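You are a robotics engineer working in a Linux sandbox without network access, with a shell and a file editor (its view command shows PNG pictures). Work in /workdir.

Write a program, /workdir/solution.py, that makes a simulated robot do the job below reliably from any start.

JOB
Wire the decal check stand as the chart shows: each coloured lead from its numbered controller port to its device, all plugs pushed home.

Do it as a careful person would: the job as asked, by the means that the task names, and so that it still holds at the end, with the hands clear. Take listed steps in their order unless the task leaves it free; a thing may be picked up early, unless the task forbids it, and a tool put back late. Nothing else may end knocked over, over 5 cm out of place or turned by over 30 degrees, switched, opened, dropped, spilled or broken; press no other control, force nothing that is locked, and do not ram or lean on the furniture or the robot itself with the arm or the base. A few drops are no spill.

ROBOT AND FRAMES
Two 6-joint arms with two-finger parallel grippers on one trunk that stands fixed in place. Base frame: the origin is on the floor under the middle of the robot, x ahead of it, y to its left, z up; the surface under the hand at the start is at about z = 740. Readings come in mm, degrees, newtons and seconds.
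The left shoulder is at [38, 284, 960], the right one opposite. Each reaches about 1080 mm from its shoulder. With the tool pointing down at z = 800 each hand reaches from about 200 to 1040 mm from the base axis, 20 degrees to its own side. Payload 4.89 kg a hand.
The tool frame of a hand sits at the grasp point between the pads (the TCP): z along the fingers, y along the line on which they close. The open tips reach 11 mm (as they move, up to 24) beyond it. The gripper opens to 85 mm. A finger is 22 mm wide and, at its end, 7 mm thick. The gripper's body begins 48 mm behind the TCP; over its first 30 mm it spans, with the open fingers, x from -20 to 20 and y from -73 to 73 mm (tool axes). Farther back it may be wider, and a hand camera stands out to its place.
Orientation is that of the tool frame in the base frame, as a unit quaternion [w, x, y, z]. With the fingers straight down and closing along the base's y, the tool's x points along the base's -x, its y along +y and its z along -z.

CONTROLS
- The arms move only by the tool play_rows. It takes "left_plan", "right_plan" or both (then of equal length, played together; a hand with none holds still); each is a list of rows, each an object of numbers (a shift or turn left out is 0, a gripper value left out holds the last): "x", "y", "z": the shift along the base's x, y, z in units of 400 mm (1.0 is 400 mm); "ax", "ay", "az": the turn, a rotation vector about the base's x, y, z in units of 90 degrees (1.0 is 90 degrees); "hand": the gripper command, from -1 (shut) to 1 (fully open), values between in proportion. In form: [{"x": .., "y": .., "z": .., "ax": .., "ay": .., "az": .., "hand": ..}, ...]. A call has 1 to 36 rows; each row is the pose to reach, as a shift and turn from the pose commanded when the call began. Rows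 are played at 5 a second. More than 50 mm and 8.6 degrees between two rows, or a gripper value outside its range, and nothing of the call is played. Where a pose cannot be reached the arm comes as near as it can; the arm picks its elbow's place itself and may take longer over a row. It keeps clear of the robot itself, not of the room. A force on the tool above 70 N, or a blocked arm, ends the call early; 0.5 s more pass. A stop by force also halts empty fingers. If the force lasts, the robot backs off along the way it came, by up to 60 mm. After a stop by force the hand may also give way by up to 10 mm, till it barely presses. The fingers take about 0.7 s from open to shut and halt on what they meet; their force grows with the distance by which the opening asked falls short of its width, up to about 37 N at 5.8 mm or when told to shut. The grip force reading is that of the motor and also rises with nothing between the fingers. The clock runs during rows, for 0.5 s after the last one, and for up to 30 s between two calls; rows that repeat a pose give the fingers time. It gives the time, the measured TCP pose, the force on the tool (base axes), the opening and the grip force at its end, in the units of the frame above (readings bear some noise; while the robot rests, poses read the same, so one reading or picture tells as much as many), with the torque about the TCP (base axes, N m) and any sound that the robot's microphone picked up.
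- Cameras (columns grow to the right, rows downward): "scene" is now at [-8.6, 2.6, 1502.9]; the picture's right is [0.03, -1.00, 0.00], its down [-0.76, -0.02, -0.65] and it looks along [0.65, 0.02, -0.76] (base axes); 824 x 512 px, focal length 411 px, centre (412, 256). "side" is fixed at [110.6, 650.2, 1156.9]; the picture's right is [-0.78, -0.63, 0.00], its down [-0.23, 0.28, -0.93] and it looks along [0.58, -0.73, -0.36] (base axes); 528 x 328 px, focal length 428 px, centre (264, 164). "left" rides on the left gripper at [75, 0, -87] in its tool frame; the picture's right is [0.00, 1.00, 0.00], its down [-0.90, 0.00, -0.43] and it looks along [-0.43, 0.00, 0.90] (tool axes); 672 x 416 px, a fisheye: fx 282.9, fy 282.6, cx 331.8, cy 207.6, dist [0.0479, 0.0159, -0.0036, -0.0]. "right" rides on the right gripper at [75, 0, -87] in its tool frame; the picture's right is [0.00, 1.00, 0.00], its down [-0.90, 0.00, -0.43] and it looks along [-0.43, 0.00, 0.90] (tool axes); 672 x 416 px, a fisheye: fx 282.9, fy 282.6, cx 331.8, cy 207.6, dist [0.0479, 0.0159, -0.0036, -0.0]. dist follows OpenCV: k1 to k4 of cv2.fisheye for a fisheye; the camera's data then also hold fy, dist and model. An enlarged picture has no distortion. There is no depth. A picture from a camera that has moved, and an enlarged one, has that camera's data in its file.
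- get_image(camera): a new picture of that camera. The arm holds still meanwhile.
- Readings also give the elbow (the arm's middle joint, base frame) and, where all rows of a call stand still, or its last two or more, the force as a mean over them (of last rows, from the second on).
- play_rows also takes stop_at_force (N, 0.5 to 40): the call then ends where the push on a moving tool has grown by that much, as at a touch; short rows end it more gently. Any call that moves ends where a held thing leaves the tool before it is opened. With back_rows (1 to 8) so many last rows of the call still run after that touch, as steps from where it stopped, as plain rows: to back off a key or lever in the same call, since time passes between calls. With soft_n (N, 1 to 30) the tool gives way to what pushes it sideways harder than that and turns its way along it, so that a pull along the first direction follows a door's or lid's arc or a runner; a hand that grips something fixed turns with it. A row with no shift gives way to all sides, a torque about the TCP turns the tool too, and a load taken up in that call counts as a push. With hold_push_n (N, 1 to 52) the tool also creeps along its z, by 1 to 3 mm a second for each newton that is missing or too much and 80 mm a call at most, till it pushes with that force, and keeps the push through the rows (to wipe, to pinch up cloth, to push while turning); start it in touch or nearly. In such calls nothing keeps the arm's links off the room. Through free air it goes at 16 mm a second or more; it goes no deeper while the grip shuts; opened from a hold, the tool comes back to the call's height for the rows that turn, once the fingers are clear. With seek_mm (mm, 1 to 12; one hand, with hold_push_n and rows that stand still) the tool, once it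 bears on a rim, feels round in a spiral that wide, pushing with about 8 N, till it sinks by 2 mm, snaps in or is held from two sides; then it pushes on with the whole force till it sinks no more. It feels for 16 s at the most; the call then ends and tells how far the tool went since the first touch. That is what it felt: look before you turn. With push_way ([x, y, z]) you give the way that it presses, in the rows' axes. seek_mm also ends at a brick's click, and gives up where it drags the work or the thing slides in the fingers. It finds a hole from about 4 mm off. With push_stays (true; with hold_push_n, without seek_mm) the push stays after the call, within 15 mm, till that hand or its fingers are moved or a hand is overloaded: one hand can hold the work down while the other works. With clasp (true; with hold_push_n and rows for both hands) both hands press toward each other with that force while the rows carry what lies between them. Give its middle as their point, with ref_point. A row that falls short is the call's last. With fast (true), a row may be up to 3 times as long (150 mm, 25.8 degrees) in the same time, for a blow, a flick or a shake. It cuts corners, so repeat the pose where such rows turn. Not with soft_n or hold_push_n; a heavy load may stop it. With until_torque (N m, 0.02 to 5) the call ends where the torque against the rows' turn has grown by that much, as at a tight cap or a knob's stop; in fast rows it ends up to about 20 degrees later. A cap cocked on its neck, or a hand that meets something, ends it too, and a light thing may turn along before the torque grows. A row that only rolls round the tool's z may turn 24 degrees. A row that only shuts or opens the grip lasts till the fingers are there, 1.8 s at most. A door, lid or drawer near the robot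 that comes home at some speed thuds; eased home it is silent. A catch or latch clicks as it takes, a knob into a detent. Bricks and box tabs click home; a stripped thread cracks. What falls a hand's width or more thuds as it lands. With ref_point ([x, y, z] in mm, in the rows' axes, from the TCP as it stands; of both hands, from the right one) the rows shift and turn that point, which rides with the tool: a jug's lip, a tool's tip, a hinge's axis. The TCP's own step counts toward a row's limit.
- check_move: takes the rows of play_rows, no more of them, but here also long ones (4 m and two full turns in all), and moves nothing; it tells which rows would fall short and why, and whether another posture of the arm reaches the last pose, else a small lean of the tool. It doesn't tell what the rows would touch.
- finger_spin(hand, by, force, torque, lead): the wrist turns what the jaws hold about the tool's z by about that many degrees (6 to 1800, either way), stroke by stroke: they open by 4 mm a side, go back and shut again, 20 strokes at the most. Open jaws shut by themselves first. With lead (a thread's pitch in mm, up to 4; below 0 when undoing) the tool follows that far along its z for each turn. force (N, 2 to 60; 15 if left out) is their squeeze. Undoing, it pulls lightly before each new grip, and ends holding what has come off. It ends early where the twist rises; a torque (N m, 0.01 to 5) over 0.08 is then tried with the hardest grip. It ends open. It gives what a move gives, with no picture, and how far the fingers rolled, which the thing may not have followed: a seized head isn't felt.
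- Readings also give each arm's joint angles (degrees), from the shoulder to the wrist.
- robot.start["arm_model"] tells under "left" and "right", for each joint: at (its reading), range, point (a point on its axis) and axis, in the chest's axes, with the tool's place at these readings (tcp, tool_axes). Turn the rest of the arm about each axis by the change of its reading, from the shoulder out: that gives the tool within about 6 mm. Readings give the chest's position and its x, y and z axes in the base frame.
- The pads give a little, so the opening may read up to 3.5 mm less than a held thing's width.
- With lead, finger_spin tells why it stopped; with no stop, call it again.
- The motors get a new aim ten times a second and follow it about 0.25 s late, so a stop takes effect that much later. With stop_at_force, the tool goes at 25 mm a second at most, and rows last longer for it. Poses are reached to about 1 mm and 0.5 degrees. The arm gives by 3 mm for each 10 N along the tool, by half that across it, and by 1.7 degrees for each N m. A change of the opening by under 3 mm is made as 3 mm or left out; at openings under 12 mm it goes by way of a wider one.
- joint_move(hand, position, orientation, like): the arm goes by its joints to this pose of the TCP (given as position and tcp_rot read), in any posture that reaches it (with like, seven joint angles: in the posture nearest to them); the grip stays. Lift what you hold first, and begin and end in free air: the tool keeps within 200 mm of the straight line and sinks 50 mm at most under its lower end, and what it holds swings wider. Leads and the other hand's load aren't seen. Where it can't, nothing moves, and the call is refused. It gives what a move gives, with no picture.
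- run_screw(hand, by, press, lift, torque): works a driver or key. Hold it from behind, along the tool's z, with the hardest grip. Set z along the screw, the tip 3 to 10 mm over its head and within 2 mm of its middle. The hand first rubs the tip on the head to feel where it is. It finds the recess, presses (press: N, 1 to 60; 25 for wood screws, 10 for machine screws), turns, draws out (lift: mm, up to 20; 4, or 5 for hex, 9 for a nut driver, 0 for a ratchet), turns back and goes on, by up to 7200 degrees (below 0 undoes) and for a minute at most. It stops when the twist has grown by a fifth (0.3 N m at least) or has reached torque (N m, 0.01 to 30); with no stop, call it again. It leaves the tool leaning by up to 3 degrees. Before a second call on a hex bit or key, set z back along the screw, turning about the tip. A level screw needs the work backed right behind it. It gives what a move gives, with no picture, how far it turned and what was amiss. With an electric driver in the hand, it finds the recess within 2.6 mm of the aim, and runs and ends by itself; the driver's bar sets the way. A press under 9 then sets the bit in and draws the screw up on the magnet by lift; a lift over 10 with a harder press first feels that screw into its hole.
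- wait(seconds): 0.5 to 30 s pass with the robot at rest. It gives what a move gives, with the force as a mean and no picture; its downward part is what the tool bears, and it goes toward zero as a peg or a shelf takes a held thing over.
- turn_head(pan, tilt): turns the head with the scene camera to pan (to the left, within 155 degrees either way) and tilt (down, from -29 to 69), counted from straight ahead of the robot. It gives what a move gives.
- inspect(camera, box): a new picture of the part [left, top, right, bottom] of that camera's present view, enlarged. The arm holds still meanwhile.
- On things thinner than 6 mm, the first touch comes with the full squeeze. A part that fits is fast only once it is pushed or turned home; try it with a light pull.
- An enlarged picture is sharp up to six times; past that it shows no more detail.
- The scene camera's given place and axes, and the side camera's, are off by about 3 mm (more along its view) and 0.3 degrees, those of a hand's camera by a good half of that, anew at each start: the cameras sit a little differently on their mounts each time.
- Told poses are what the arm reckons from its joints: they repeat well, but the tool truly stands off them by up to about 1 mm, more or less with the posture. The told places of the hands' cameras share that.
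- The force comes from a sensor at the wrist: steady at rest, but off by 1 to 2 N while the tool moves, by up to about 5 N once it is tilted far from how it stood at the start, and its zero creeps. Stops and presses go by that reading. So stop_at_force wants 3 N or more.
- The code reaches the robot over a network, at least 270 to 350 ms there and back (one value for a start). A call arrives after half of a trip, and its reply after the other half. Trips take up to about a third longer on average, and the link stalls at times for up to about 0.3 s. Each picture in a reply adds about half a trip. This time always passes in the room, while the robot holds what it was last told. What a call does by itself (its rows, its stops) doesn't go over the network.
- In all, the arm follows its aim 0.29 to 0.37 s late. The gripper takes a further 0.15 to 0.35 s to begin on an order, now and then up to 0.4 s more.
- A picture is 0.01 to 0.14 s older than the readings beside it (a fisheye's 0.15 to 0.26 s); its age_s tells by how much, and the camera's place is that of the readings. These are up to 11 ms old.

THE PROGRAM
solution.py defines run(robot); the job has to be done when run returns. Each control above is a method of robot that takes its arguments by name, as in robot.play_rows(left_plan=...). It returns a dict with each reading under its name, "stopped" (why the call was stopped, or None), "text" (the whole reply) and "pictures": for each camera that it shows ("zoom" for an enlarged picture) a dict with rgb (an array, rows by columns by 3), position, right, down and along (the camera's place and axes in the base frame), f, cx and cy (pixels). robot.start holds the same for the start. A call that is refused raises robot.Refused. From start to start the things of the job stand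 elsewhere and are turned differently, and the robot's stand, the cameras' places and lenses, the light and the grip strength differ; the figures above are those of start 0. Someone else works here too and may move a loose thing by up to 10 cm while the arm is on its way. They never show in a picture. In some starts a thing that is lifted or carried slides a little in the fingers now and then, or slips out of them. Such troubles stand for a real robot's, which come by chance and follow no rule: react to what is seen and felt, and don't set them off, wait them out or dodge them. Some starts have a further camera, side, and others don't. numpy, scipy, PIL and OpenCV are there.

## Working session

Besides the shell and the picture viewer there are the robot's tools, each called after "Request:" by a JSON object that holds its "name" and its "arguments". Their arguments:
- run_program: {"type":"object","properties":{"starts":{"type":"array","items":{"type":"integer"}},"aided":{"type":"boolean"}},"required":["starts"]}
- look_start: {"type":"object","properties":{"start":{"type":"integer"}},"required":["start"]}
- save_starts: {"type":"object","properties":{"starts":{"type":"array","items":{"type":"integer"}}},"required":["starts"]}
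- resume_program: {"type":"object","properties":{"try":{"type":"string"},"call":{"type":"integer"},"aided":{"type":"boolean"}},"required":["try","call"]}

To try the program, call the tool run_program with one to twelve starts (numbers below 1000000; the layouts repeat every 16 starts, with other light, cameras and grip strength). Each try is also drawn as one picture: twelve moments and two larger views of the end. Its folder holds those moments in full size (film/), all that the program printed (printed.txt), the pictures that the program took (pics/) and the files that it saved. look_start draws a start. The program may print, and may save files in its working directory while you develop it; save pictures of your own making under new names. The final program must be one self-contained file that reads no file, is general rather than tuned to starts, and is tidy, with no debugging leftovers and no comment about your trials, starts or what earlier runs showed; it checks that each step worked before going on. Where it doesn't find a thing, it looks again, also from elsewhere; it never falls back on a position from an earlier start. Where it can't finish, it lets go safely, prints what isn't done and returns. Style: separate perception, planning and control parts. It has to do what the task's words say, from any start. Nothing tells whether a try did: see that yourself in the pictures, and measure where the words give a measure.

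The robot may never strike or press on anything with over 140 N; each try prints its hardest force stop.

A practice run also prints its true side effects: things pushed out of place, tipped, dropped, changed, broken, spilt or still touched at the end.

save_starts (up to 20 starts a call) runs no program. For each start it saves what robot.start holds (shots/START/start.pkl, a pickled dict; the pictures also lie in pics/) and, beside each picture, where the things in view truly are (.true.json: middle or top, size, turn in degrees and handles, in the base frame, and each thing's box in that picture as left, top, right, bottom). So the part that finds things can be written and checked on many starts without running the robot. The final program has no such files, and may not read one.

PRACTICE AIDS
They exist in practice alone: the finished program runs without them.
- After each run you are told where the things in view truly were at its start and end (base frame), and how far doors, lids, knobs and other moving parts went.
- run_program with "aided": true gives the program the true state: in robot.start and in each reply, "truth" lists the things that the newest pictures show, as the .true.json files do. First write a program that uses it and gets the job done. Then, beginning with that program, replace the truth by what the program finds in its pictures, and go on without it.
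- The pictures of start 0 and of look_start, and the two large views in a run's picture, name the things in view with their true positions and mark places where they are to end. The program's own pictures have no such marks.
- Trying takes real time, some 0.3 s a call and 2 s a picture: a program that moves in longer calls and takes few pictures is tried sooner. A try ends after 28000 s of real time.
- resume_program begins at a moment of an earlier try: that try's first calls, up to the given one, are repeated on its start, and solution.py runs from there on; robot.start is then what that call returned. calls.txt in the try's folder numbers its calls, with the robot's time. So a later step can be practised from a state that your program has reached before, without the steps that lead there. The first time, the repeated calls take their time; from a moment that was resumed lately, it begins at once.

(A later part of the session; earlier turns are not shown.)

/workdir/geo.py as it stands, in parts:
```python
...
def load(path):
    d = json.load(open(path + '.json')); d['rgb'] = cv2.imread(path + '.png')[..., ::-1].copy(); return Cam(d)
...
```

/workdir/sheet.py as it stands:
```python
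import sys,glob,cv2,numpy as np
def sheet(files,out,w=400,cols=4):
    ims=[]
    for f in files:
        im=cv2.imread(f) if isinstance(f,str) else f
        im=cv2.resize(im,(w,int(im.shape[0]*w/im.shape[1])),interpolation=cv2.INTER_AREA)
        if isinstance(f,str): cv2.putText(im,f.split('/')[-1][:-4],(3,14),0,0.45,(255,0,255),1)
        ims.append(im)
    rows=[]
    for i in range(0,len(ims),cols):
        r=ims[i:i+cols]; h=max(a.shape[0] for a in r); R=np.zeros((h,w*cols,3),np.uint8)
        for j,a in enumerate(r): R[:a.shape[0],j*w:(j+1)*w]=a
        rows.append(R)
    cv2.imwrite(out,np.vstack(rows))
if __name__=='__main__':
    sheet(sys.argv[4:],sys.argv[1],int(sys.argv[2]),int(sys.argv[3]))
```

```bash
cd /workdir; ls runs; ls runs/006*/pics/*.png; cat runs/006*/printed.txt
```

```text
002_start0
003_start0
004_start0
005_start0
006_start1
006_start12
006_start13
006_start14
006_start15
006_start2
006_start4
006_start5
006_start8
006_start9
runs/006_start1/pics/000_left.png
runs/006_start1/pics/000_right.png
runs/006_start1/pics/000_scene.png
runs/006_start1/pics/000_side.png
runs/006_start1/pics/003_scene.png
runs/006_start1/pics/004_zoom.png
runs/006_start1/pics/005_zoom.png
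runs/006_start1/pics/006_zoom.png
runs/006_start1/pics/007_zoom.png
runs/006_start1/pics/008_zoom.png
runs/006_start1/pics/011_left.png
runs/006_start1/pics/012_right.png
runs/006_start1/pics/014_left.png
runs/006_start1/pics/015_right.png
runs/006_start1/pics/018_left.png
runs/006_start1/pics/019_right.png
runs/006_start1/pics/020_zoom.png
runs/006_start12/pics/000_left.png
runs/006_start12/pics/000_right.png
runs/006_start12/pics/000_scene.png
runs/006_start12/pics/000_side.png
runs/006_start12/pics/003_scene.png
runs/006_start12/pics/004_zoom.png
runs/006_start12/pics/005_zoom.png
runs/006_start12/pics/006_zoom.png
runs/006_start12/pics/007_zoom.png
runs/006_start12/pics/008_zoom.png
runs/006_start12/pics/011_left.png
runs/006_start12/pics/012_right.png
runs/006_start12/pics/014_left.png
runs/006_start12/pics/015_right.png
runs/006_start12/pics/018_left.png
runs/006_start12/pics/019_right.png
runs/006_start12/pics/020_zoom.png
runs/006_start13/pics/000_left.png
runs/006_start13/pics/000_right.png
runs/006_start13/pics/000_scene.png
runs/006_start13/pics/000_side.png
runs/006_start13/pics/004_scene.png
runs/006_start13/pics/005_zoom.png
runs/006_start13/pics/006_zoom.png
runs/006_start13/pics/007_zoom.png
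runs/006_start13/pics/008_zoom.png
runs/006_start13/pics/009_zoom.png
runs/006_start13/pics/012_left.png
runs/006_start13/pics/013_right.png
runs/006_start13/pics/015_left.png
runs/006_start13/pics/016_right.png
runs/006_start13/pics/019_left.png
runs/006_start13/pics/020_right.png
runs/006_start13/pics/021_zoom.png
runs/006_start14/pics/000_left.png
runs/006_start14/pics/000_right.png
runs/006_start14/pics/000_scene.png
runs/006_start14/pics/000_side.png
runs/006_start14/pics/003_scene.png
runs/006_start14/pics/004_zoom.png
runs/006_start14/pics/005_zoom.png
runs/006_start14/pics/006_zoom.png
runs/006_start14/pics/007_zoom.png
runs/006_start14/pics/008_zoom.png
runs/006_start14/pics/011_left.png
runs/006_start14/pics/012_right.png
runs/006_start14/pics/014_left.png
runs/006_start14/pics/015_right.png
runs/006_start14/pics/018_left.png
runs/006_start14/pics/019_right.png
runs/006_start14/pics/020_zoom.png
runs/006_start15/pics/000_left.png
runs/006_start15/pics/000_right.png
runs/006_start15/pics/000_scene.png
runs/006_start15/pics/000_side.png
runs/006_start15/pics/003_scene.png
runs/006_start15/pics/004_zoom.png
runs/006_start15/pics/005_zoom.png
runs/006_start15/pics/006_zoom.png
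runs/006_start15/pics/007_zoom.png
runs/006_start15/pics/008_zoom.png
runs/006_start15/pics/011_left.png
runs/006_start15/pics/012_right.png
runs/006_start15/pics/014_left.png
runs/006_start15/pics/015_right.png
runs/006_start15/pics/018_left.png
runs/006_start15/pics/019_right.png
runs/006_start15/pics/020_zoom.png
runs/006_start2/pics/000_left.png
runs/006_start2/pics/000_right.png
runs/006_start2/pics/000_scene.png
runs/006_start2/pics/000_side.png
runs/006_start2/pics/003_scene.png
runs/006_start2/pics/004_zoom.png
runs/006_start2/pics/005_zoom.png
runs/006_start2/pics/006_zoom.png
runs/006_start2/pics/007_zoom.png
runs/006_start2/pics/008_zoom.png
runs/006_start2/pics/011_left.png
runs/006_start2/pics/012_right.png
runs/006_start2/pics/014_left.png
runs/006_start2/pics/015_right.png
runs/006_start2/pics/018_left.png
runs/006_start2/pics/019_right.png
runs/006_start2/pics/020_zoom.png
runs/006_start4/pics/000_left.png
runs/006_start4/pics/000_right.png
runs/006_start4/pics/000_scene.png
runs/006_start4/pics/000_side.png
runs/006_start4/pics/003_scene.png
runs/006_start4/pics/004_zoom.png
runs/006_start4/pics/005_zoom.png
runs/006_start4/pics/006_zoom.png
runs/006_start4/pics/007_zoom.png
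runs/006_start4/pics/008_zoom.png
runs/006_start4/pics/011_left.png
runs/006_start4/pics/012_right.png
runs/006_start4/pics/014_left.png
runs/006_start4/pics/015_right.png
runs/006_start4/pics/018_left.png
runs/006_start4/pics/019_right.png
runs/006_start4/pics/020_zoom.png
runs/006_start5/pics/000_left.png
runs/006_start5/pics/000_right.png
runs/006_start5/pics/000_scene.png
runs/006_start5/pics/000_side.png
runs/006_start5/pics/003_scene.png
runs/006_start5/pics/004_zoom.png
runs/006_start5/pics/005_zoom.png
runs/006_start5/pics/006_zoom.png
runs/006_start5/pics/007_zoom.png
runs/006_start5/pics/008_zoom.png
runs/006_start5/pics/011_left.png
runs/006_start5/pics/012_right.png
runs/006_start5/pics/014_left.png
runs/006_start5/pics/015_right.png
runs/006_start5/pics/018_left.png
runs/006_start5/pics/019_right.png
runs/006_start5/pics/020_zoom.png
runs/006_start8/pics/000_left.png
runs/006_start8/pics/000_right.png
runs/006_start8/pics/000_scene.png
runs/006_start8/pics/000_side.png
runs/006_start8/pics/003_scene.png
runs/006_start8/pics/004_zoom.png
runs/006_start8/pics/005_zoom.png
runs/006_start8/pics/006_zoom.png
runs/006_start8/pics/007_zoom.png
runs/006_start8/pics/008_zoom.png
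runs/006_start8/pics/011_left.png
runs/006_start8/pics/012_right.png
runs/006_start8/pics/014_left.png
runs/006_start8/pics/015_right.png
runs/006_start8/pics/018_left.png
runs/006_start8/pics/019_right.png
runs/006_start8/pics/020_zoom.png
runs/006_start9/pics/000_left.png
runs/006_start9/pics/000_right.png
runs/006_start9/pics/000_scene.png
runs/006_start9/pics/000_side.png
runs/006_start9/pics/003_scene.png
runs/006_start9/pics/004_zoom.png
runs/006_start9/pics/005_zoom.png
runs/006_start9/pics/006_zoom.png
runs/006_start9/pics/007_zoom.png
runs/006_start9/pics/008_zoom.png
runs/006_start9/pics/011_left.png
runs/006_start9/pics/012_right.png
runs/006_start9/pics/014_left.png
runs/006_start9/pics/015_right.png
runs/006_start9/pics/018_left.png
runs/006_start9/pics/019_right.png
runs/006_start9/pics/020_zoom.png
3.3 None [array([-0.3,  0.2, -0.2]), array([0.4, 0.1, 0.2])]
4.9
[ 940. -160.  790.]
12.7 None [array([-0.1, -1. ,  0. ]), array([ 0.3,  0.4, -0.1])]
16.2 None [array([-0.3, -0.6,  0. ]), array([ 0.2, -0.4,  0. ])]
19.9 None [array([-0.1, -0. ,  0.2]), array([0.1, 0.1, 0.1])]
3.3 None [array([-0.6, -0.1, -0.2]), array([ 0. ,  0.4, -0.1])]
4.8
[850.  50. 790.]
12.6 None [array([-0.2, -0.2,  0.3]), array([-0.4,  0. , -0.3])]
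16.9 None [array([-0.3,  1.5, -0.1]), array([ 0.2,  0.8, -0.4])]
21.5 None [array([0.6, 0.1, 0.4]), array([0.7, 0.3, 0.1])]
3.6 None [array([ 0.1,  0. , -0.3]), array([-0.5,  0.2, -0.6])]
5.1
[ 890. -160.  790.]
12.1 None [array([-0.8, -0.5, -0.2]), array([-0.5, -0.2, -0.2])]
15.3 None [array([-0.5, -0.3,  0.3]), array([-0.6, -0.7, -0.4])]
18.5 None [array([0.4, 0.3, 0.5]), array([-0.3,  0.2,  0. ])]
3.4 None [array([ 0. ,  0.1, -0.1]), array([ 0.3,  0.7, -0.2])]
4.8
[955. -20. 790.]
12.0 None [array([-0.5, -0.4, -0.4]), array([-0.4,  0.8,  0.3])]
15.2 None [array([-0.3, -0.2, -0.3]), array([ 0.1,  0.9, -0.3])]
18.4 None [array([-0.4,  0.5, -0.1]), array([0.1, 0.4, 0.6])]
3.4 None [array([-0.4, -0.3, -0.5]), array([-0.3,  0.5, -0.5])]
5.0
[ 650. -115.  790.]
11.5 None [array([-0.3,  0.1, -0.5]), array([-0.4,  0.1, -0.5])]
14.6 None [array([-0.3, -0.3, -0.9]), array([-0.5,  0.4,  0. ])]
17.9 None [array([-0.2, -0.4,  0.1]), array([0. , 0.1, 0.2])]
3.5 None [array([-0.5, -0.5,  0.1]), array([-0.1,  0.6,  0.2])]
4.9
[ 940. -170.  790.]
12.2 None [array([-0.6, -0.1,  0.6]), array([ 0. ,  0.4, -0.6])]
15.2 None [array([-0.1, -0.4,  0.1]), array([ 0.3,  0.5, -0.1])]
18.7 None [array([-0.3,  0.3,  0.7]), array([ 0.3,  0.2, -0.2])]
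3.2 None [array([-0.5, -0.3,  0. ]), array([-0.2,  0.6, -0.1])]
4.7
[950. -15. 790.]
13.5 None [array([-0.2,  0.2,  0.1]), array([-0.4, -0.2,  0.3])]
16.9 None [array([-0.1,  0. , -0.2]), array([ 0.1, -0.7, -0.1])]
21.2 None [array([-0. , -0.5, -0.3]), array([-0.3,  0.2, -0.1])]
3.3 None [array([-0.1, -0.2,  0. ]), array([ 0.2,  0.6, -0.2])]
4.6
[950. -60. 790.]
12.1 None [array([-0.4,  0.4, -0.5]), array([-0.5,  0.3, -0.1])]
15.2 None [array([-0.5, -0.2, -0.1]), array([0. , 0. , 0.2])]
18.5 None [array([-0.4,  0.3, -0.2]), array([-0.2,  0.4, -0.5])]
3.3 None [array([-0.1, -0.3,  0.2]), array([0.3, 0.1, 0.5])]
4.7
[895.  30. 790.]
12.8 None [array([-0.3,  0. , -0.6]), array([-0.7,  0. , -0.1])]
16.0 None [array([0. , 0.1, 0. ]), array([0. , 0. , 0.1])]
19.7 None [array([ 0. ,  0.3, -0.1]), array([-0.3,  0.3,  0.6])]
3.2 None [array([-0.1,  0.5, -0.3]), array([ 0. ,  0. , -0.1])]
4.7
[855. -15. 790.]
11.9 None [array([-0.8,  0.1, -0.2]), array([0. , 0.2, 0.2])]
15.0 None [array([-0.1, -0.5,  0.2]), array([0.1, 0.1, 0.2])]
18.2 None [array([0.5, 0.8, 0.1]), array([-0.5, -0.1,  0. ])]
```

```bash
cd /workdir; python3 - <<'EOF'
import cv2,glob,numpy as np
from sheet import sheet
F=[]
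for s in (1,9,13,15):
    p=sorted(glob.glob(f'runs/006_start{s}/pics/*.png'))[4:]
    F+=[p[0],p[2],p[4],p[5]]
sheet(F,'v/a.png',450,4)
F=[]
for s in (1,13,14):
    p=sorted(glob.glob(f'runs/006_start{s}/pics/*.png'))[4:]
    F+=[p[6],p[7],p[10]]
sheet(F,'v/b.png',600,3)
EOF
```

```text
(no output)
```

View /workdir/v/a.png

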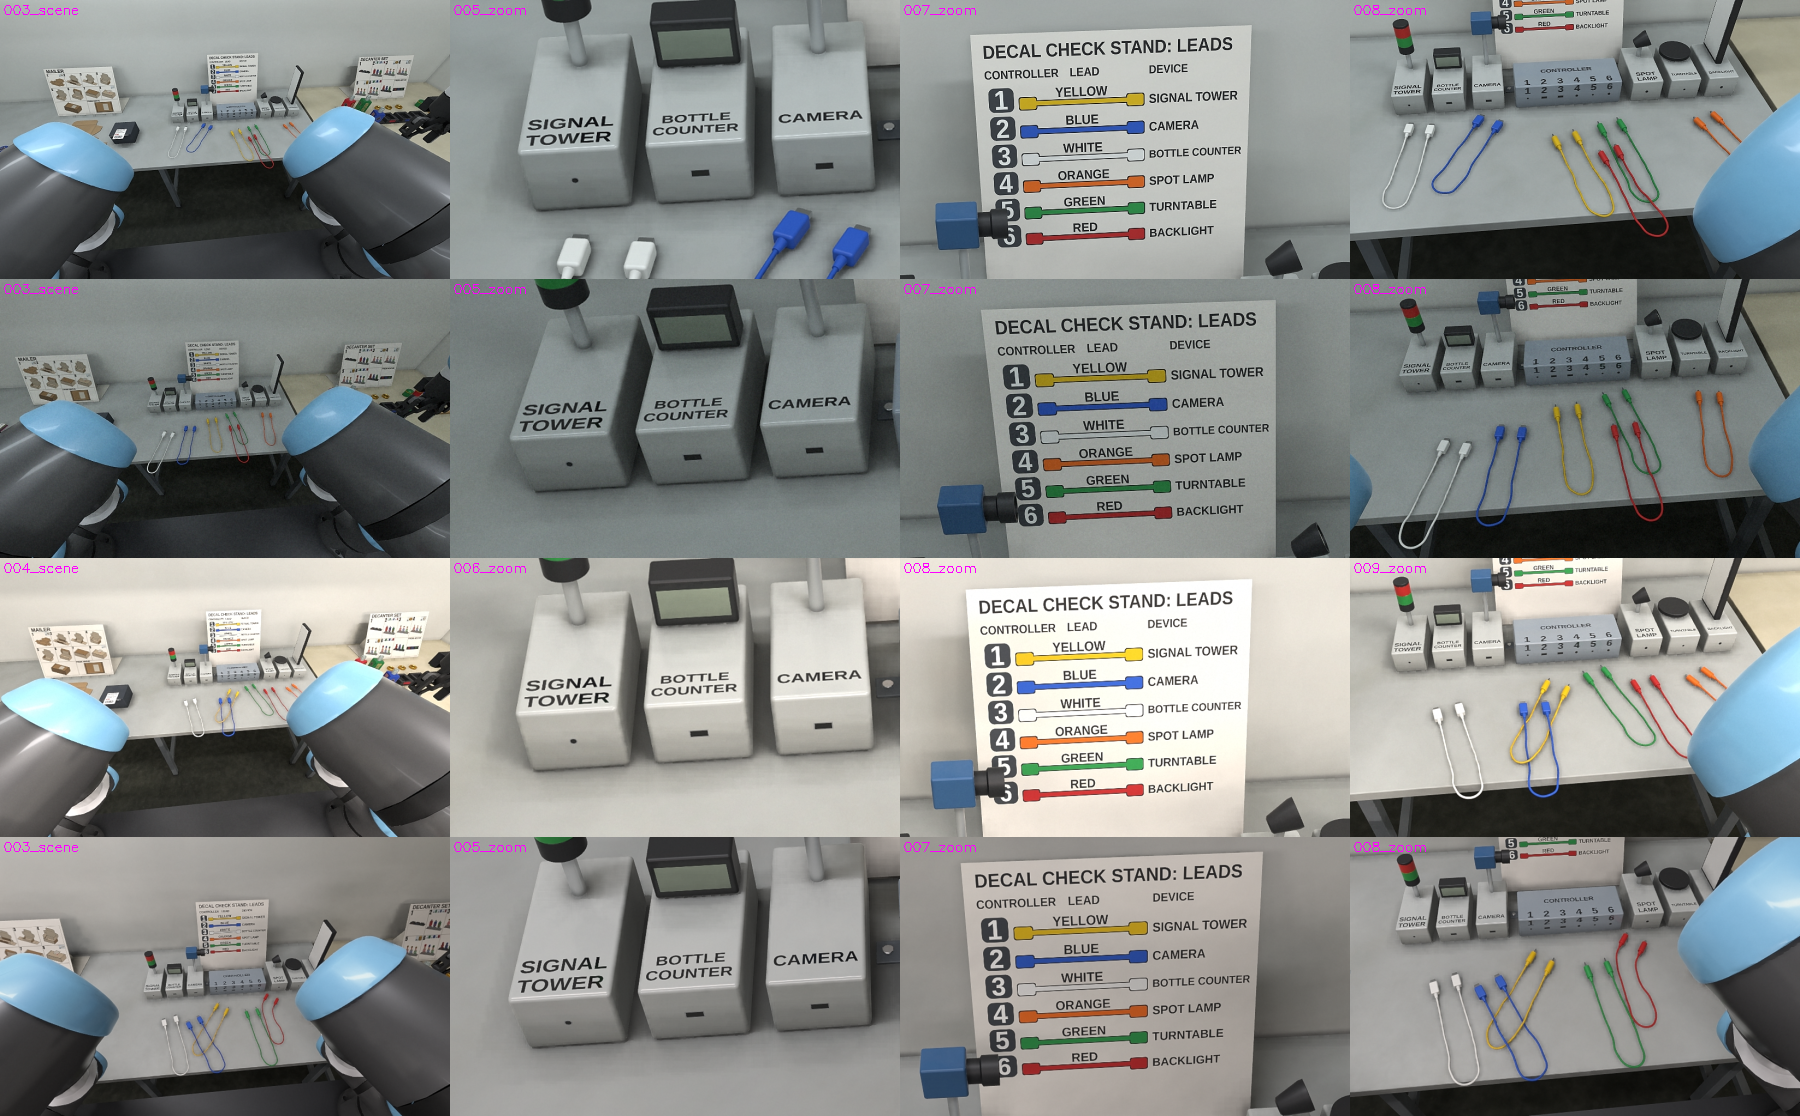

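View /workdir/v/b.png

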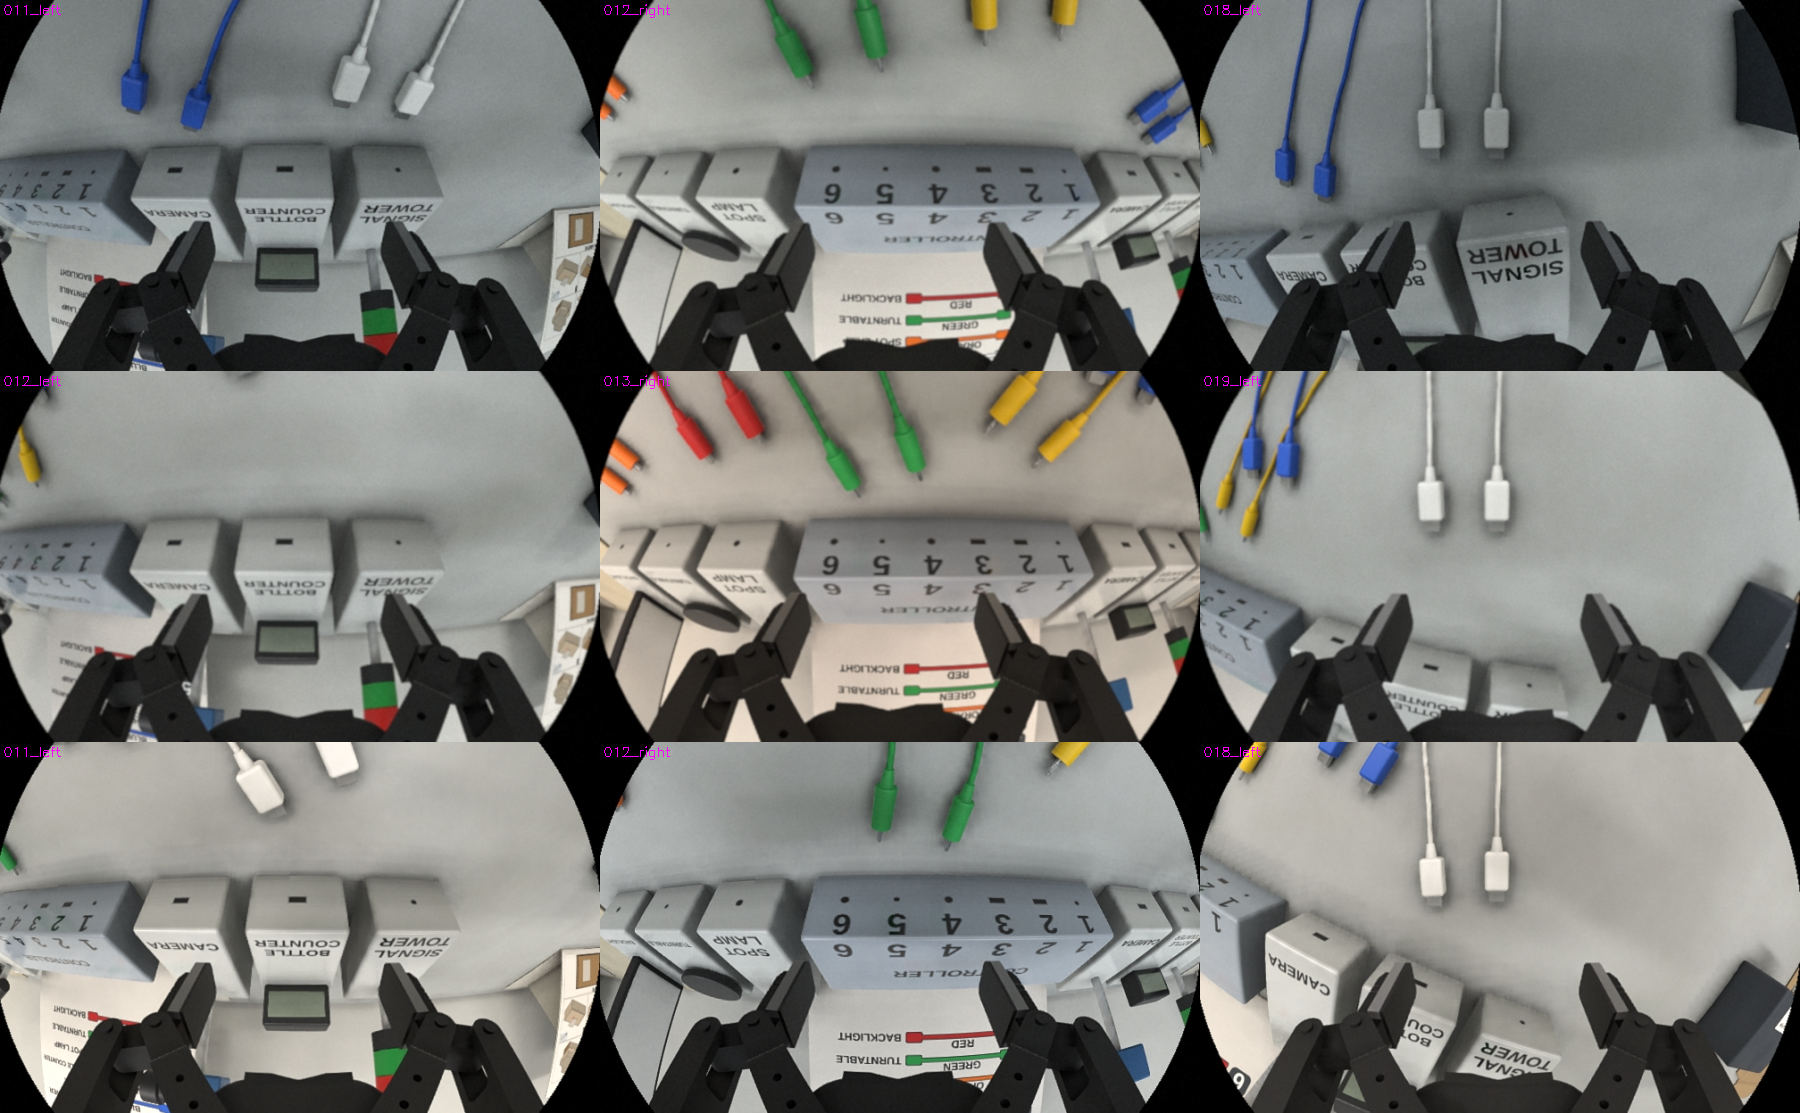

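```bash
cd /workdir; mkdir -p src; cat > src/a_head.py <<'EOF'
"""Wire the decal check stand: each coloured lead from its controller port to its device.

Parts: geometry, perception (pictures -> things), planning (things -> grasps and their order),
control (arm motions) and the job that ties them together. Units are mm, degrees and newtons.
"""
from dataclasses import dataclass, field
from functools import lru_cache

import cv2
import numpy as np
from scipy import ndimage
from scipy.optimize import least_squares, linear_sum_assignment
from scipy.spatial.transform import Rotation

TABLE_Z = 740.0
PORT_HEIGHT = 30.0          # of a port's middle over the table; the hand cameras measure it anew
BOX_HEIGHT = 60.0
PORT_COUNT = 6
BODY_LENGTH = 30.0          # the part of a plug that is gripped
BODY_HEIGHT = 14.0
SLEEVE_LENGTH = 11.0        # the tapered part between body and cord
CORD_WIDTH = 4.0
HANDS = ("left", "right")
UP = np.array([0.0, 0.0, 1.0])

# Hue bands of the leads in degrees; the white lead is told by its brightness.
HUES = {"red": (-25, 10), "orange": (10, 35), "yellow": (35, 72), "green": (95, 175), "blue": (200, 255)}
COLOURS = (*HUES, "white")


@dataclass(frozen=True)
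class Kind:
    """A kind of connector: the plug's body and metal nose, and the area of its port."""
    name: str
    width: float
    nose: float
    port_area: float
    flat: bool


KINDS = (Kind("jack", 14.0, 14.0, 16.0, False),
         Kind("barrel", 14.0, 9.0, 33.0, False),
         Kind("flat", 18.0, 9.0, 75.0, True))


# ---------------------------------------------------------------------------- geometry

def heading(yaw):
    """The level unit vector at this angle from the base's x."""
    return np.array([np.cos(np.radians(yaw)), np.sin(np.radians(yaw)), 0.0])


def wrap(angle):
    return (angle + 180.0) % 360.0 - 180.0


def yaw_of(vector):
    return float(np.degrees(np.arctan2(vector[1], vector[0])))


def tool_rotation(yaw, lean):
    """Fingers down, closing across `yaw`, their tips leaning ahead by `lean`."""
    return Rotation.from_euler("ZY", [yaw, 180.0 - lean], degrees=True)


class Picture:
    """A picture with its camera (pinhole or fisheye)."""

    def __init__(self, data):
        self.rgb = np.ascontiguousarray(data["rgb"])
        self.position = np.array(data["position"], float)
        u, _, vt = np.linalg.svd(np.array([data["right"], data["down"], data["along"]], float))
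        self.axes = u @ vt
        self.focal = np.array([data["f"], data.get("fy", data["f"])], float)
        self.centre = np.array([data["cx"], data["cy"]], float)
        self.dist = np.array(data["dist"], float) if data.get("model") == "fisheye" else None
        self.size = np.array(self.rgb.shape[1::-1])

    def project(self, points):
        q = (np.asarray(points, float) - self.position) @ self.axes.T
        if self.dist is None:
            return q[..., :2] / np.maximum(q[..., 2:], 1e-3) * self.focal + self.centre
        r = np.hypot(q[..., 0], q[..., 1]) + 1e-9
        theta = np.arctan2(r, q[..., 2])
        bent = theta * np.polyval([*self.dist[::-1], 1.0], theta * theta)
        return q[..., :2] * (bent / r)[..., None] * self.focal + self.centre

    def sample(self, points):
        """The colours at which a grid of points is seen; black outside the picture."""
        uv = np.clip(self.project(points), -9999, 9999).astype(np.float32)
        return cv2.remap(self.rgb, uv[..., 0], uv[..., 1], cv2.INTER_LINEAR).astype(np.float32)

    def box_round(self, points):
        uv = self.project(points)
        low = np.clip(uv.min(0), 0, self.size - 20)
        high = np.clip(uv.max(0), low + 20, self.size)
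        return [int(v) for v in (*low, *high)]


class Sheet:
    """A grid on a plane in the room: rows run along `first`, columns along `second`."""

    def __init__(self, origin, first, second, first_range, second_range, step):
        self.first, self.second, self.step = np.asarray(first), np.asarray(second), step
        self.corner = np.asarray(origin) + first_range[0] * self.first + second_range[0] * self.second
        self.shape = tuple(int(round((r[1] - r[0]) / step)) + 1 for r in (first_range, second_range))

    def point(self, row, col):
        row, col = np.asarray(row, float)[..., None], np.asarray(col, float)[..., None]
        return self.corner + self.step * (row * self.first + col * self.second)

    def cell(self, points):
        offset = (np.asarray(points, float) - self.corner) / self.step
        return offset @ self.first, offset @ self.second

    def points(self):
        return self.point(np.arange(self.shape[0])[:, None], np.arange(self.shape[1])[None, :])

    def read(self, image, points, outside=0.0):
        """The values of an image on this grid under the points."""
        rows, cols = self.cell(points)
        return ndimage.map_coordinates(image, [rows, cols], order=1, cval=outside)

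    def cells(self, length):
        """A length as an odd number of cells."""
        return int(length / self.step) | 1


def level_sheet(origin, yaw, ahead, aside, step):
    return Sheet(origin, heading(yaw), heading(yaw + 90), ahead, aside, step)


def block_corners(origin, yaw, ahead, aside, up):
    return np.array([origin + a * heading(yaw) + s * heading(yaw + 90) + u * UP
                     for a in ahead for s in aside for u in up])


EOF
cat > src/b_stand.py <<'EOF'
# ---------------------------------------------------------------------------- perception: the stand

@dataclass(eq=False)
class Port:
    name: str
    kind: Kind
    place: np.ndarray                               # as the head sees it
    seen_by: dict = field(default_factory=dict)     # hand -> place as that hand's camera sees it
    colour: str = ""
    done: bool = False
    tries: int = 0


@dataclass
class Stand:
    """The row of ports; `yaw` points into them."""
    middle: np.ndarray
    yaw: float
    controller: list
    devices: list

    @property
    def ports(self):
        return self.controller + self.devices

    def gap(self, points):
        """How far the points lie in front of the ports."""
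        return (self.middle - points) @ heading(self.yaw)

    def side(self, points):
        """How far the points lie to the left of the stand's middle."""
        return (points - self.middle) @ heading(self.yaw + 90)

    def at(self, gap, side, z):
        point = self.middle - gap * heading(self.yaw) + side * heading(self.yaw + 90)
        return np.array([point[0], point[1], z])


def darkness(image, size):
    """How much darker than its surroundings each pixel of a mark under `size` pixels is (0..1)."""
    grey = cv2.GaussianBlur(image.mean(2), (0, 0), 0.8)
    ground = cv2.morphologyEx(grey, cv2.MORPH_CLOSE, np.ones((size, size), np.uint8))
    return (ground - grey) / (ground + 1.0)


def colour_masks(image, grey):
    """A mask for each hue band, with the picture's colour cast taken from its `grey` colour."""
    balanced = np.ascontiguousarray(image / np.maximum(grey, 1.0), dtype=np.float32)
    hue, saturation, value = cv2.split(cv2.cvtColor(balanced, cv2.COLOR_RGB2HSV))
    hue = np.where(hue > 300, hue - 360, hue)
    vivid = (saturation > 0.3) & (saturation * value > 0.13)
    return {name: vivid & (hue >= low) & (hue < high) for name, (low, high) in HUES.items()}


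def find_controller(picture):
    """Places where the blue-grey controller may stand, the likeliest first."""
    sheet = level_sheet((TABLE_Z + BOX_HEIGHT - 10) * UP, 0, (300, 1300), (-800, 800), 5.0)
    image = cv2.GaussianBlur(picture.sample(sheet.points()), (0, 0), 1) + 1
    light = image.mean(2)
    lit = light > 0.6 * np.percentile(light, 75)
    blueness = (image[..., 2] - image[..., 0]) / (image[..., 2] + image[..., 0])
    blueness -= np.median(blueness[lit])
    tinted = (lit & (blueness > 0.03) & (blueness < 0.17)).astype(np.float32)
    score = cv2.blur(tinted, (52, 22)) - 0.8 * cv2.blur(tinted, (110, 60))
    places = []
    while len(places) < 2 and score.max() > 0.3:
        row, col = np.unravel_index(score.argmax(), score.shape)
        places.append(sheet.point(row, col))
        score[max(row - 25, 0):row + 25, max(col - 40, 0):col + 40] = 0
    return places


def find_holes(picture, sheet, tallest):
    """Small lone dark marks on a sheet whose columns run along the row of ports: (place, area)."""
    image = picture.sample(sheet.points())
    dark = darkness(image, sheet.cells(tallest + 4))
    dark[ndimage.maximum_filter(image.max(2) == 0, 7)] = 0
    labels, _ = ndimage.label(dark > 0.2)
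    holes, pad, beside = [], sheet.cells(1.5), sheet.cells(8)
    for index, (rows, cols) in enumerate(ndimage.find_objects(labels), 1):
        height, width = (rows.stop - rows.start) * sheet.step, (cols.stop - cols.start) * sheet.step
        if not (2 <= height <= tallest and 2.5 <= width <= 19) or min(rows.start, cols.start) < pad:
            continue
        band = labels[rows, max(cols.start - beside, 0):cols.stop + beside]
        if np.mean((band != 0) & (band != index)) > 0.03 or np.mean(labels[rows, cols] == index) < 0.55:
            continue
        patch = dark[rows.start - pad:rows.stop + pad, cols.start - pad:cols.stop + pad]
        if patch.max() < 0.3:
            continue
        weight = np.clip((patch / patch.max() - 0.35) / 0.3, 0, 1)
        row, col = ndimage.center_of_mass(weight)
        holes.append((sheet.point(rows.start - pad + row, cols.start - pad + col),
                      weight.sum() * sheet.step ** 2))
    return holes


def find_stand(pictures, near):
    """The stand from enlarged head pictures: a straight row of ports, the controller's evenly spaced."""
    sheet = level_sheet([near[0], near[1], TABLE_Z + PORT_HEIGHT], 0, (-170, 70), (-520, 520), 0.5)
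    holes = []
    for picture in pictures:
        for place, area in find_holes(picture, sheet, 13):
            sight = place - picture.position
            if all(np.linalg.norm(place - other) > 8 for other, _ in holes):
                holes.append((place, area * abs(sight[2] / sight[0])))
    holes.sort(key=lambda hole: -hole[0][1])
    places = np.array([place for place, _ in holes])
    for i, j in zip(*np.triu_indices(len(holes), 2 * PORT_COUNT - 1)):
        yaw = yaw_of(places[i] - places[j]) - 90
        row = np.flatnonzero(np.abs((places - places[i]) @ heading(yaw)) < 3.5)
        if len(row) != 2 * PORT_COUNT:
            continue
        steps = np.linalg.norm(np.diff(places[row], axis=0), axis=1)
        runs = np.lib.stride_tricks.sliding_window_view(steps, PORT_COUNT - 1)
        first = int(np.argmin(runs.max(1)))
        if np.ptp(runs[first]) > 4:
            continue
        ports = [Port("", min(KINDS, key=lambda kind: abs(np.log(kind.port_area / holes[k][1]))), places[k])
                 for k in row]
        controller, devices = ports[first:first + PORT_COUNT], ports[:first] + ports[first + PORT_COUNT:]
        if sorted(p.kind.name for p in controller) != sorted(p.kind.name for p in devices):
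            continue
        for number, (port, device) in enumerate(zip(controller, devices), 1):
            port.name, device.name = f"controller port {number}", f"device {number} from the left"
        return Stand(np.mean([p.place for p in controller], axis=0), yaw, controller, devices)
    return None


def locate_ports(stand, pictures):
    """The ports' places by triangulation from one hand's pictures, or None."""
    across = heading(stand.yaw + 90)
    sights = []
    for picture in pictures:
        origin = stand.at(0, stand.side(picture.position), stand.middle[2])
        sheet = Sheet(origin, UP, across, (-24, 24), (-240, 240), 0.4)
        holes = [place for place, _ in find_holes(picture, sheet, 9.5)]
        for index, port in enumerate(stand.ports):
            near = [h for h in holes if np.linalg.norm(h - port.place) < 18]
            if len(near) == 1:
                way = near[0] - picture.position
                sights.append((index, picture.position, way / np.linalg.norm(way)))
    if len(sights) < 6:
        return None
    index, origins, ways = (np.array(column) for column in zip(*sights))
    if np.sum(np.bincount(index) > 1) < 2:
        return None
    sides = np.array([stand.side(port.place) for port in stand.ports])

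    def places(x):
        return (stand.middle + x[:3] @ [heading(stand.yaw), across, UP]
                + np.outer(sides * (1 + x[4] / 300) + x[5:], heading(stand.yaw + 90 + x[3])))

    def misses(x):
        return np.r_[np.cross(places(x)[index] - origins, ways).ravel(), 0.15 * x[5:], 0.05 * x[4]]

    fit = least_squares(misses, np.zeros(5 + len(sides)), loss="soft_l1", f_scale=0.4)
    miss = np.linalg.norm(fit.fun[:3 * len(sights)].reshape(-1, 3), axis=1)
    return places(fit.x) if np.percentile(miss, 80) < 1.0 else None


# ---------------------------------------------------------------------------- perception: the chart

def lettering(dark):
    """The print in a darkness image as one strip of fixed size: its words in reading order, or None."""
    ink = dark > 0.45 * dark.max()
    lines = [line for line, in ndimage.find_objects(ndimage.label(ink.mean(1) > 0.04)[0])]
    if not lines or dark.max() < 0.25:
        return None
    tallest = max(line.stop - line.start for line in lines)
    strips = []
    for line in lines:
        height = line.stop - line.start
        if height < 0.6 * tallest:
            continue
        used = ndimage.binary_closing(np.pad(ink[line].any(0), height), np.ones(max(height // 5, 1)))
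        strip = dark[line][:, used[height:-height]]
        strips.append(cv2.resize(strip, (max(16 * strip.shape[1] // height, 1), 16), interpolation=cv2.INTER_AREA))
    strip = cv2.GaussianBlur(cv2.resize(np.hstack(strips), (128, 16), interpolation=cv2.INTER_AREA), (0, 0), 1.5)
    strip = strip - strip.mean(1, keepdims=True)
    return strip / (np.linalg.norm(strip) + 1e-9)


def read_label(stand, device, pictures):
    """The name that is printed on top of a device."""
    origin = device.place + (BOX_HEIGHT - PORT_HEIGHT) * UP
    picture = min(pictures, key=lambda p: np.abs(p.project(origin) / p.size - 0.5).max())
    sheet = Sheet(origin, -heading(stand.yaw), -heading(stand.yaw + 90), (-50, -2), (-38, 38), 0.25)
    dark = darkness(picture.sample(sheet.points()), sheet.cells(5))
    labels, _ = ndimage.label(dark > 0.45 * dark.max())
    for index in np.unique(np.r_[labels[0], labels[:, 0], labels[:, -1]]):
        if index:
            dark[labels == index] = 0
    return lettering(dark)


def chart_bars(image):
    """The drawn leads that have a hue: (colour, left end, right end) in pixels, from the top down."""
    bars = []
    for colour, mask in colour_masks(image, np.median(image, axis=(0, 1))).items():
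        labels, _ = ndimage.label(mask)
        found = []
        for index, (rows, cols) in enumerate(ndimage.find_objects(labels), 1):
            width = cols.stop - cols.start
            if width > 0.1 * image.shape[1] and width > 3.5 * (rows.stop - rows.start):
                v, u = np.nonzero(labels == index)
                line = np.polyfit(u, v, 1)
                found.append((width, [np.array([x, np.polyval(line, x)]) for x in (u.min(), u.max())]))
        if found:
            bars.append((colour, *max(found, key=lambda bar: bar[0])[1]))
    return sorted(bars, key=lambda bar: bar[2][1])


def read_chart(picture):
    """The chart's rows from port 1 on: (colour, the device's name as lettering), or None."""
    image = cv2.GaussianBlur(picture.rgb.astype(np.float32), (0, 0), 0.7)
    bars = chart_bars(image)
    if len(bars) != len(HUES):
        return None
    drops = np.diff([right[1] for _, _, right in bars])
    slots = np.r_[0, np.cumsum(np.round(drops / np.median(drops)))].astype(int)
    if slots[-1] >= PORT_COUNT:
        return None
    ends = np.polyfit(slots, [np.r_[left, right] for _, left, right in bars], 2)

    def row_darkness(slot, start, stop):
        """A strip along a row, from `start` to `stop` bar lengths beyond the bar's right end."""
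        left, right = np.polyval(ends, slot).reshape(2, 2)
        down = np.polyval(ends, slot + 0.5)[2:] - np.polyval(ends, slot - 0.5)[2:]
        grid = (right + np.linspace(start, stop, 420)[None, :, None] * (right - left)
                + np.linspace(-0.42, 0.42, 64)[:, None, None] * down).astype(np.float32)
        return darkness(cv2.remap(image, grid[..., 0], grid[..., 1], cv2.INTER_LINEAR,
                                  borderMode=cv2.BORDER_REPLICATE), 15)

    free = [s for s in range(slots[-1] - PORT_COUNT + 1, PORT_COUNT) if s not in slots]
    white = max(free, key=lambda s: np.median(row_darkness(s, -0.8, -0.2), axis=1).max())
    rows = sorted([(white, "white"), *zip(slots, (bar[0] for bar in bars))])
    chart = [(colour, lettering(row_darkness(slot, 0.025, 0.86))) for slot, colour in rows]
    return None if any(name is None for _, name in chart) else chart


def assign_colours(stand, chart, labels):
    """Give each port its lead's colour by matching the chart's names to the devices' labels."""
    if chart is None or any(label is None for label in labels):
        return False
    likeness = np.array([[max(np.sum(name * np.roll(label, shift, 1)) for shift in range(-2, 3))
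                          - 2.0 * (port.kind != device.kind)
                          for device, label in zip(stand.devices, labels)]
                         for port, (_, name) in zip(stand.controller, chart)])
    rows, cols = linear_sum_assignment(-likeness)
    if likeness[rows, cols].min() < -1 or likeness[rows, cols].mean() < 0.45:
        return False
    for row, col in zip(rows, cols):
        stand.controller[row].colour = stand.devices[col].colour = chart[row][0]
    return True


EOF
cat > dev.py <<'EOF'
import glob,json,cv2,numpy as np,types,sys
def build(parts=None):
    src=''.join(open(f).read() for f in sorted(glob.glob('/workdir/src/*.py')))
    return src
def module():
    open('/workdir/_m.py','w').write(build())
    import importlib,_m; return importlib.reload(_m)
M=module()
def pic(path):
    path=path[:-4] if path.endswith('.png') else path
    d=json.load(open(path+'.json')); d['rgb']=cv2.imread(path+'.png')[...,::-1].copy(); return M.Picture(d)
from sheet import sheet
np.set_printoptions(precision=2,suppress=True,linewidth=200)
EOF
cat > t2.py <<'EOF'
from dev import *
import time
out=[]
for d in sorted(glob.glob('runs/006_*')):
    P=[pic(p) for p in sorted(glob.glob(d+'/pics/*.png'))[4:]]
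    t=time.time(); c=M.find_controller(P[0]); st=M.find_stand(P[1:4],c[0])
    print(d,len(c),st and (st.middle,round(st.yaw,2),''.join(p.kind.name[0] for p in st.ports)),round(time.time()-t,1))
    if not st: continue
    ch=M.read_chart(P[4]); lab=[M.read_label(st,x,P[1:4]) for x in st.devices]
    print('  ',M.assign_colours(st,ch,lab),[p.colour[0] for p in st.ports])
    L=np.array([[max(np.sum(n*np.roll(l,s,1)) for s in range(-2,3)) for l in lab] for _,n in ch]); idx=[0,2,1,3,4,5]
    good=L[range(6),idx].copy(); L[range(6),idx]=0; print('  ',good,L.max().round(2))
    for pp in ([P[6],P[8]],[P[7],P[9]]):
        t=time.time(); Q=M.locate_ports(st,pp); print('  ',Q is not None and (Q[:6].mean(0),round(M.yaw_of(Q[6]-Q[11])-90,2),np.round(Q[:,1]-Q[:6,1].mean(),1)),round(time.time()-t,2))
    out.append(np.vstack([np.hstack([n for _,n in ch]),np.hstack([lab[i] for i in idx])]))
cv2.imwrite('v/a.png',cv2.resize(np.clip(128+np.vstack(out)*2500,0,255),None,fx=2,fy=2))
EOF
python3 t2.py
```

```text
runs/006_start1 1 (array([ 879.15, -163.2 ,  770.  ]), 0.08, 'jffbjbjffbjb') 0.4
   True ['y', 'b', 'w', 'o', 'g', 'r', 'y', 'w', 'b', 'o', 'g', 'r']
   [0.75 0.81 0.86 0.91 0.79 0.69] 0.26
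   (array([ 884.55, -168.47,  769.22]), -0.1, array([  99.7,   59.8,   19.9,  -19.9,  -59.9,  -99.7,  384.7,  289.7,  194.7, -194.4, -289.1, -383.8])) 0.05
   (array([ 882.48, -169.21,  770.45]), 0.15, array([  99.7,   59.9,   20. ,  -19.9,  -59.9,  -99.8,  383.7,  288.8,  191.3, -194.7, -289.8, -384.9])) 0.05
runs/006_start12 1 (array([787.77,  42.24, 770.  ]), -0.37, 'jffbjbjffbjb') 0.3
   True ['y', 'b', 'w', 'o', 'g', 'r', 'y', 'w', 'b', 'o', 'g', 'r']
   [0.86 0.85 0.82 0.81 0.81 0.72] 0.3
   False 0.04
   (array([784.25,  28.92, 770.5 ]), -0.08, array([ 100.3,   60.1,   20. ,  -20.1,  -60.2, -100.1,  386.4,  290.6,  191.6, -195.2, -290.3, -385.1])) 0.05
runs/006_start13 2 (array([ 831.18, -163.18,  770.  ]), 0.29, 'jffbjbjffbjb') 0.4
   True ['y', 'b', 'w', 'o', 'g', 'r', 'y', 'w', 'b', 'o', 'g', 'r']
   [0.79 0.76 0.8  0.83 0.78 0.8 ] 0.24
   (array([ 833.98, -169.47,  770.12]), 0.01, array([ 100.2,   60.1,   20. ,  -20.1,  -60.1, -100.2,  385.4,  290.3,  195.3, -195. , -289.9, -384.8])) 0.05
   (array([ 836.19, -172.3 ,  767.65]), 0.04, array([  99.8,   59.8,   19.9,  -19.9,  -59.8,  -99.8,  384.8,  289.8,  194.7, -194.7, -289.5, -384.5])) 0.05
runs/006_start14 2 (array([891.11, -21.91, 770.  ]), -0.25, 'jffbjbjffbjb') 0.4
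   True ['y', 'b', 'w', 'o', 'g', 'r', 'y', 'w', 'b', 'o', 'g', 'r']
   [0.81 0.86 0.83 0.86 0.8  0.67] 0.31
   (array([885.49, -19.23, 766.99]), -0.13, array([ 100. ,   60.2,   20. ,  -20. ,  -60.1, -100.1,  386. ,  290. ,  195.2, -195.1, -290. , -384.9])) 0.05
   (array([884.84, -20.32, 767.97]), 0.05, array([  99.6,   59.8,   20. ,  -19.8,  -59.9,  -99.8,  385. ,  289.9,  194.9, -194.6, -289.2, -384.1])) 0.05
runs/006_start15 2 None 0.4
runs/006_start2 1 (array([ 877.13, -171.31,  770.  ]), 0.32, 'jffbjbjffbjb') 0.3
   True ['y', 'b', 'w', 'o', 'g', 'r', 'y', 'w', 'b', 'o', 'g', 'r']
   [0.8  0.78 0.83 0.88 0.8  0.84] 0.3
   (array([ 885.56, -170.78,  770.18]), 0.14, array([ 100.4,   60.3,   20.2,  -20. ,  -60.3, -100.7,  385.6,  290.6,  195.6, -195.9, -291.5, -387.1])) 0.05
   (array([ 885.4 , -171.17,  769.95]), -0.15, array([ 100. ,   60. ,   20.1,  -20. ,  -60. , -100. ,  383.2,  288.7,  193.6, -195. , -290. , -384.8])) 0.05
runs/006_start4 1 (array([885.96, -18.18, 770.  ]), 0.05, 'jffbjbjffbjb') 0.4
   True ['y', 'b', 'w', 'o', 'g', 'r', 'y', 'w', 'b', 'o', 'g', 'r']
   [0.77 0.82 0.75 0.82 0.8  0.77] 0.33
   (array([884.9 , -19.64, 765.46]), 0.13, array([ 100.1,   59.9,   19.8,  -20.1,  -59.9,  -99.8,  384.4,  289.7,  195. , -194.6, -289.5, -384.2])) 0.05
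   (array([883.54, -20.93, 769.62]), 0.03, array([  99.8,   59.8,   19.9,  -19.9,  -59.9,  -99.8,  384.9,  289.9,  194.9, -194.8, -289.8, -384.8])) 0.05
runs/006_start5 1 (array([890.36, -62.68, 770.  ]), -0.37, 'jffbjbjffbjb') 0.4
   True ['y', 'b', 'w', 'o', 'g', 'r', 'y', 'w', 'b', 'o', 'g', 'r']
   [0.82 0.78 0.82 0.86 0.82 0.73] 0.25
   (array([882.19, -69.43, 769.89]), 0.05, array([ 100.2,   60.1,   20. ,  -20.1,  -60.2, -100.1,  385.6,  289.9,  195.3, -194.4, -288.9, -383.1])) 0.05
   (array([880.61, -71.65, 770.79]), -0.07, array([  99.6,   59.8,   19.9,  -19.9,  -59.8,  -99.6,  385.6,  290.1,  194.9, -194.3, -288.8, -383.3])) 0.05
runs/006_start8 1 (array([830.87,  26.84, 770.  ]), 0.33, 'jffbjbjffbjb') 0.4
   True ['y', 'b', 'w', 'o', 'g', 'r', 'y', 'w', 'b', 'o', 'g', 'r']
   [0.83 0.76 0.83 0.87 0.85 0.77] 0.22
   (array([832.3 ,  29.89, 768.92]), -0.01, array([  99.9,   59.9,   20.1,  -19.9,  -59.9, -100.1,  384.6,  289.6,  194.8, -195.2, -290.4, -385.8])) 0.05
   (array([834.13,  29.25, 769.22]), -0.0, array([  99.9,   59.9,   20. ,  -19.9,  -60. ,  -99.9,  383.6,  289.1,  194.5, -194.9, -289.9, -384.8])) 0.05
runs/006_start9 1 (array([789.68, -18.25, 770.  ]), -0.2, 'jffbjbjffbjb') 0.4
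   True ['y', 'b', 'w', 'o', 'g', 'r', 'y', 'w', 'b', 'o', 'g', 'r']
   [0.79 0.81 0.83 0.86 0.84 0.66] 0.28
   (array([785.23, -20.05, 769.95]), 0.04, array([  99.6,   59.7,   19.9,  -19.9,  -59.7,  -99.6,  383.2,  288.5,  194.1, -193.9, -288.3, -382.7])) 0.05
   (array([785.54, -22.33, 769.17]), -0.1, array([  99.8,   59.8,   19.9,  -20. ,  -59.8,  -99.7,  385.1,  290. ,  194.9, -194.5, -289.7, -384.5])) 0.05[ WARN:0@6.711] global loadsave.cpp:1063 imwrite_ Unsupported depth image for selected encoder is fallbacked to CV_8U.
```

```bash
cd /workdir; cat > t3.py <<'EOF'
from dev import *
from scipy.spatial.transform import Rotation as R
def tool(p):
    A=np.array([[0,1,0],[-0.9026,0,-0.4305],[-0.4305,0,0.9026]])
    Rt=p.axes.T@A
    return p.position-Rt@[75,0,-87],Rt
p=pic('runs/002_start0/pics/020_zoom'); t,Rt=tool(p)
im=cv2.resize(p.rgb[...,::-1],None,fx=3,fy=3,interpolation=cv2.INTER_CUBIC)
for s in (-1,1):
  for a,b in [((11,42.5,11),(11,49.5,11)),((11,42.5,11),(-11,42.5,11)),((-11,42.5,11),(-11,42.5,-26)),((11,42.5,11),(11,42.5,-26)),((11,49.5,11),(11,49.5,-26))]:
    uv=(p.project(t+(np.array([a,b])*[1,s,1])@Rt.T)*3+1).astype(int); cv2.line(im,tuple(uv[0]),tuple(uv[1]),(0,0,255),1)
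im=(255*(im/255)**0.6).astype(np.uint8)
a=np.hstack([im[900:1750,:500],im[900:1750,-500:]])
P=sorted(glob.glob('runs/006_start15/pics/*.png'))[4:]
b=np.vstack([cv2.resize(cv2.imread(f),(684,425)) for f in (P[1],P[3])])
cv2.imwrite('v/a.png',np.hstack([a,b]))
EOF
python3 t3.py
```

```text
(no output)
```

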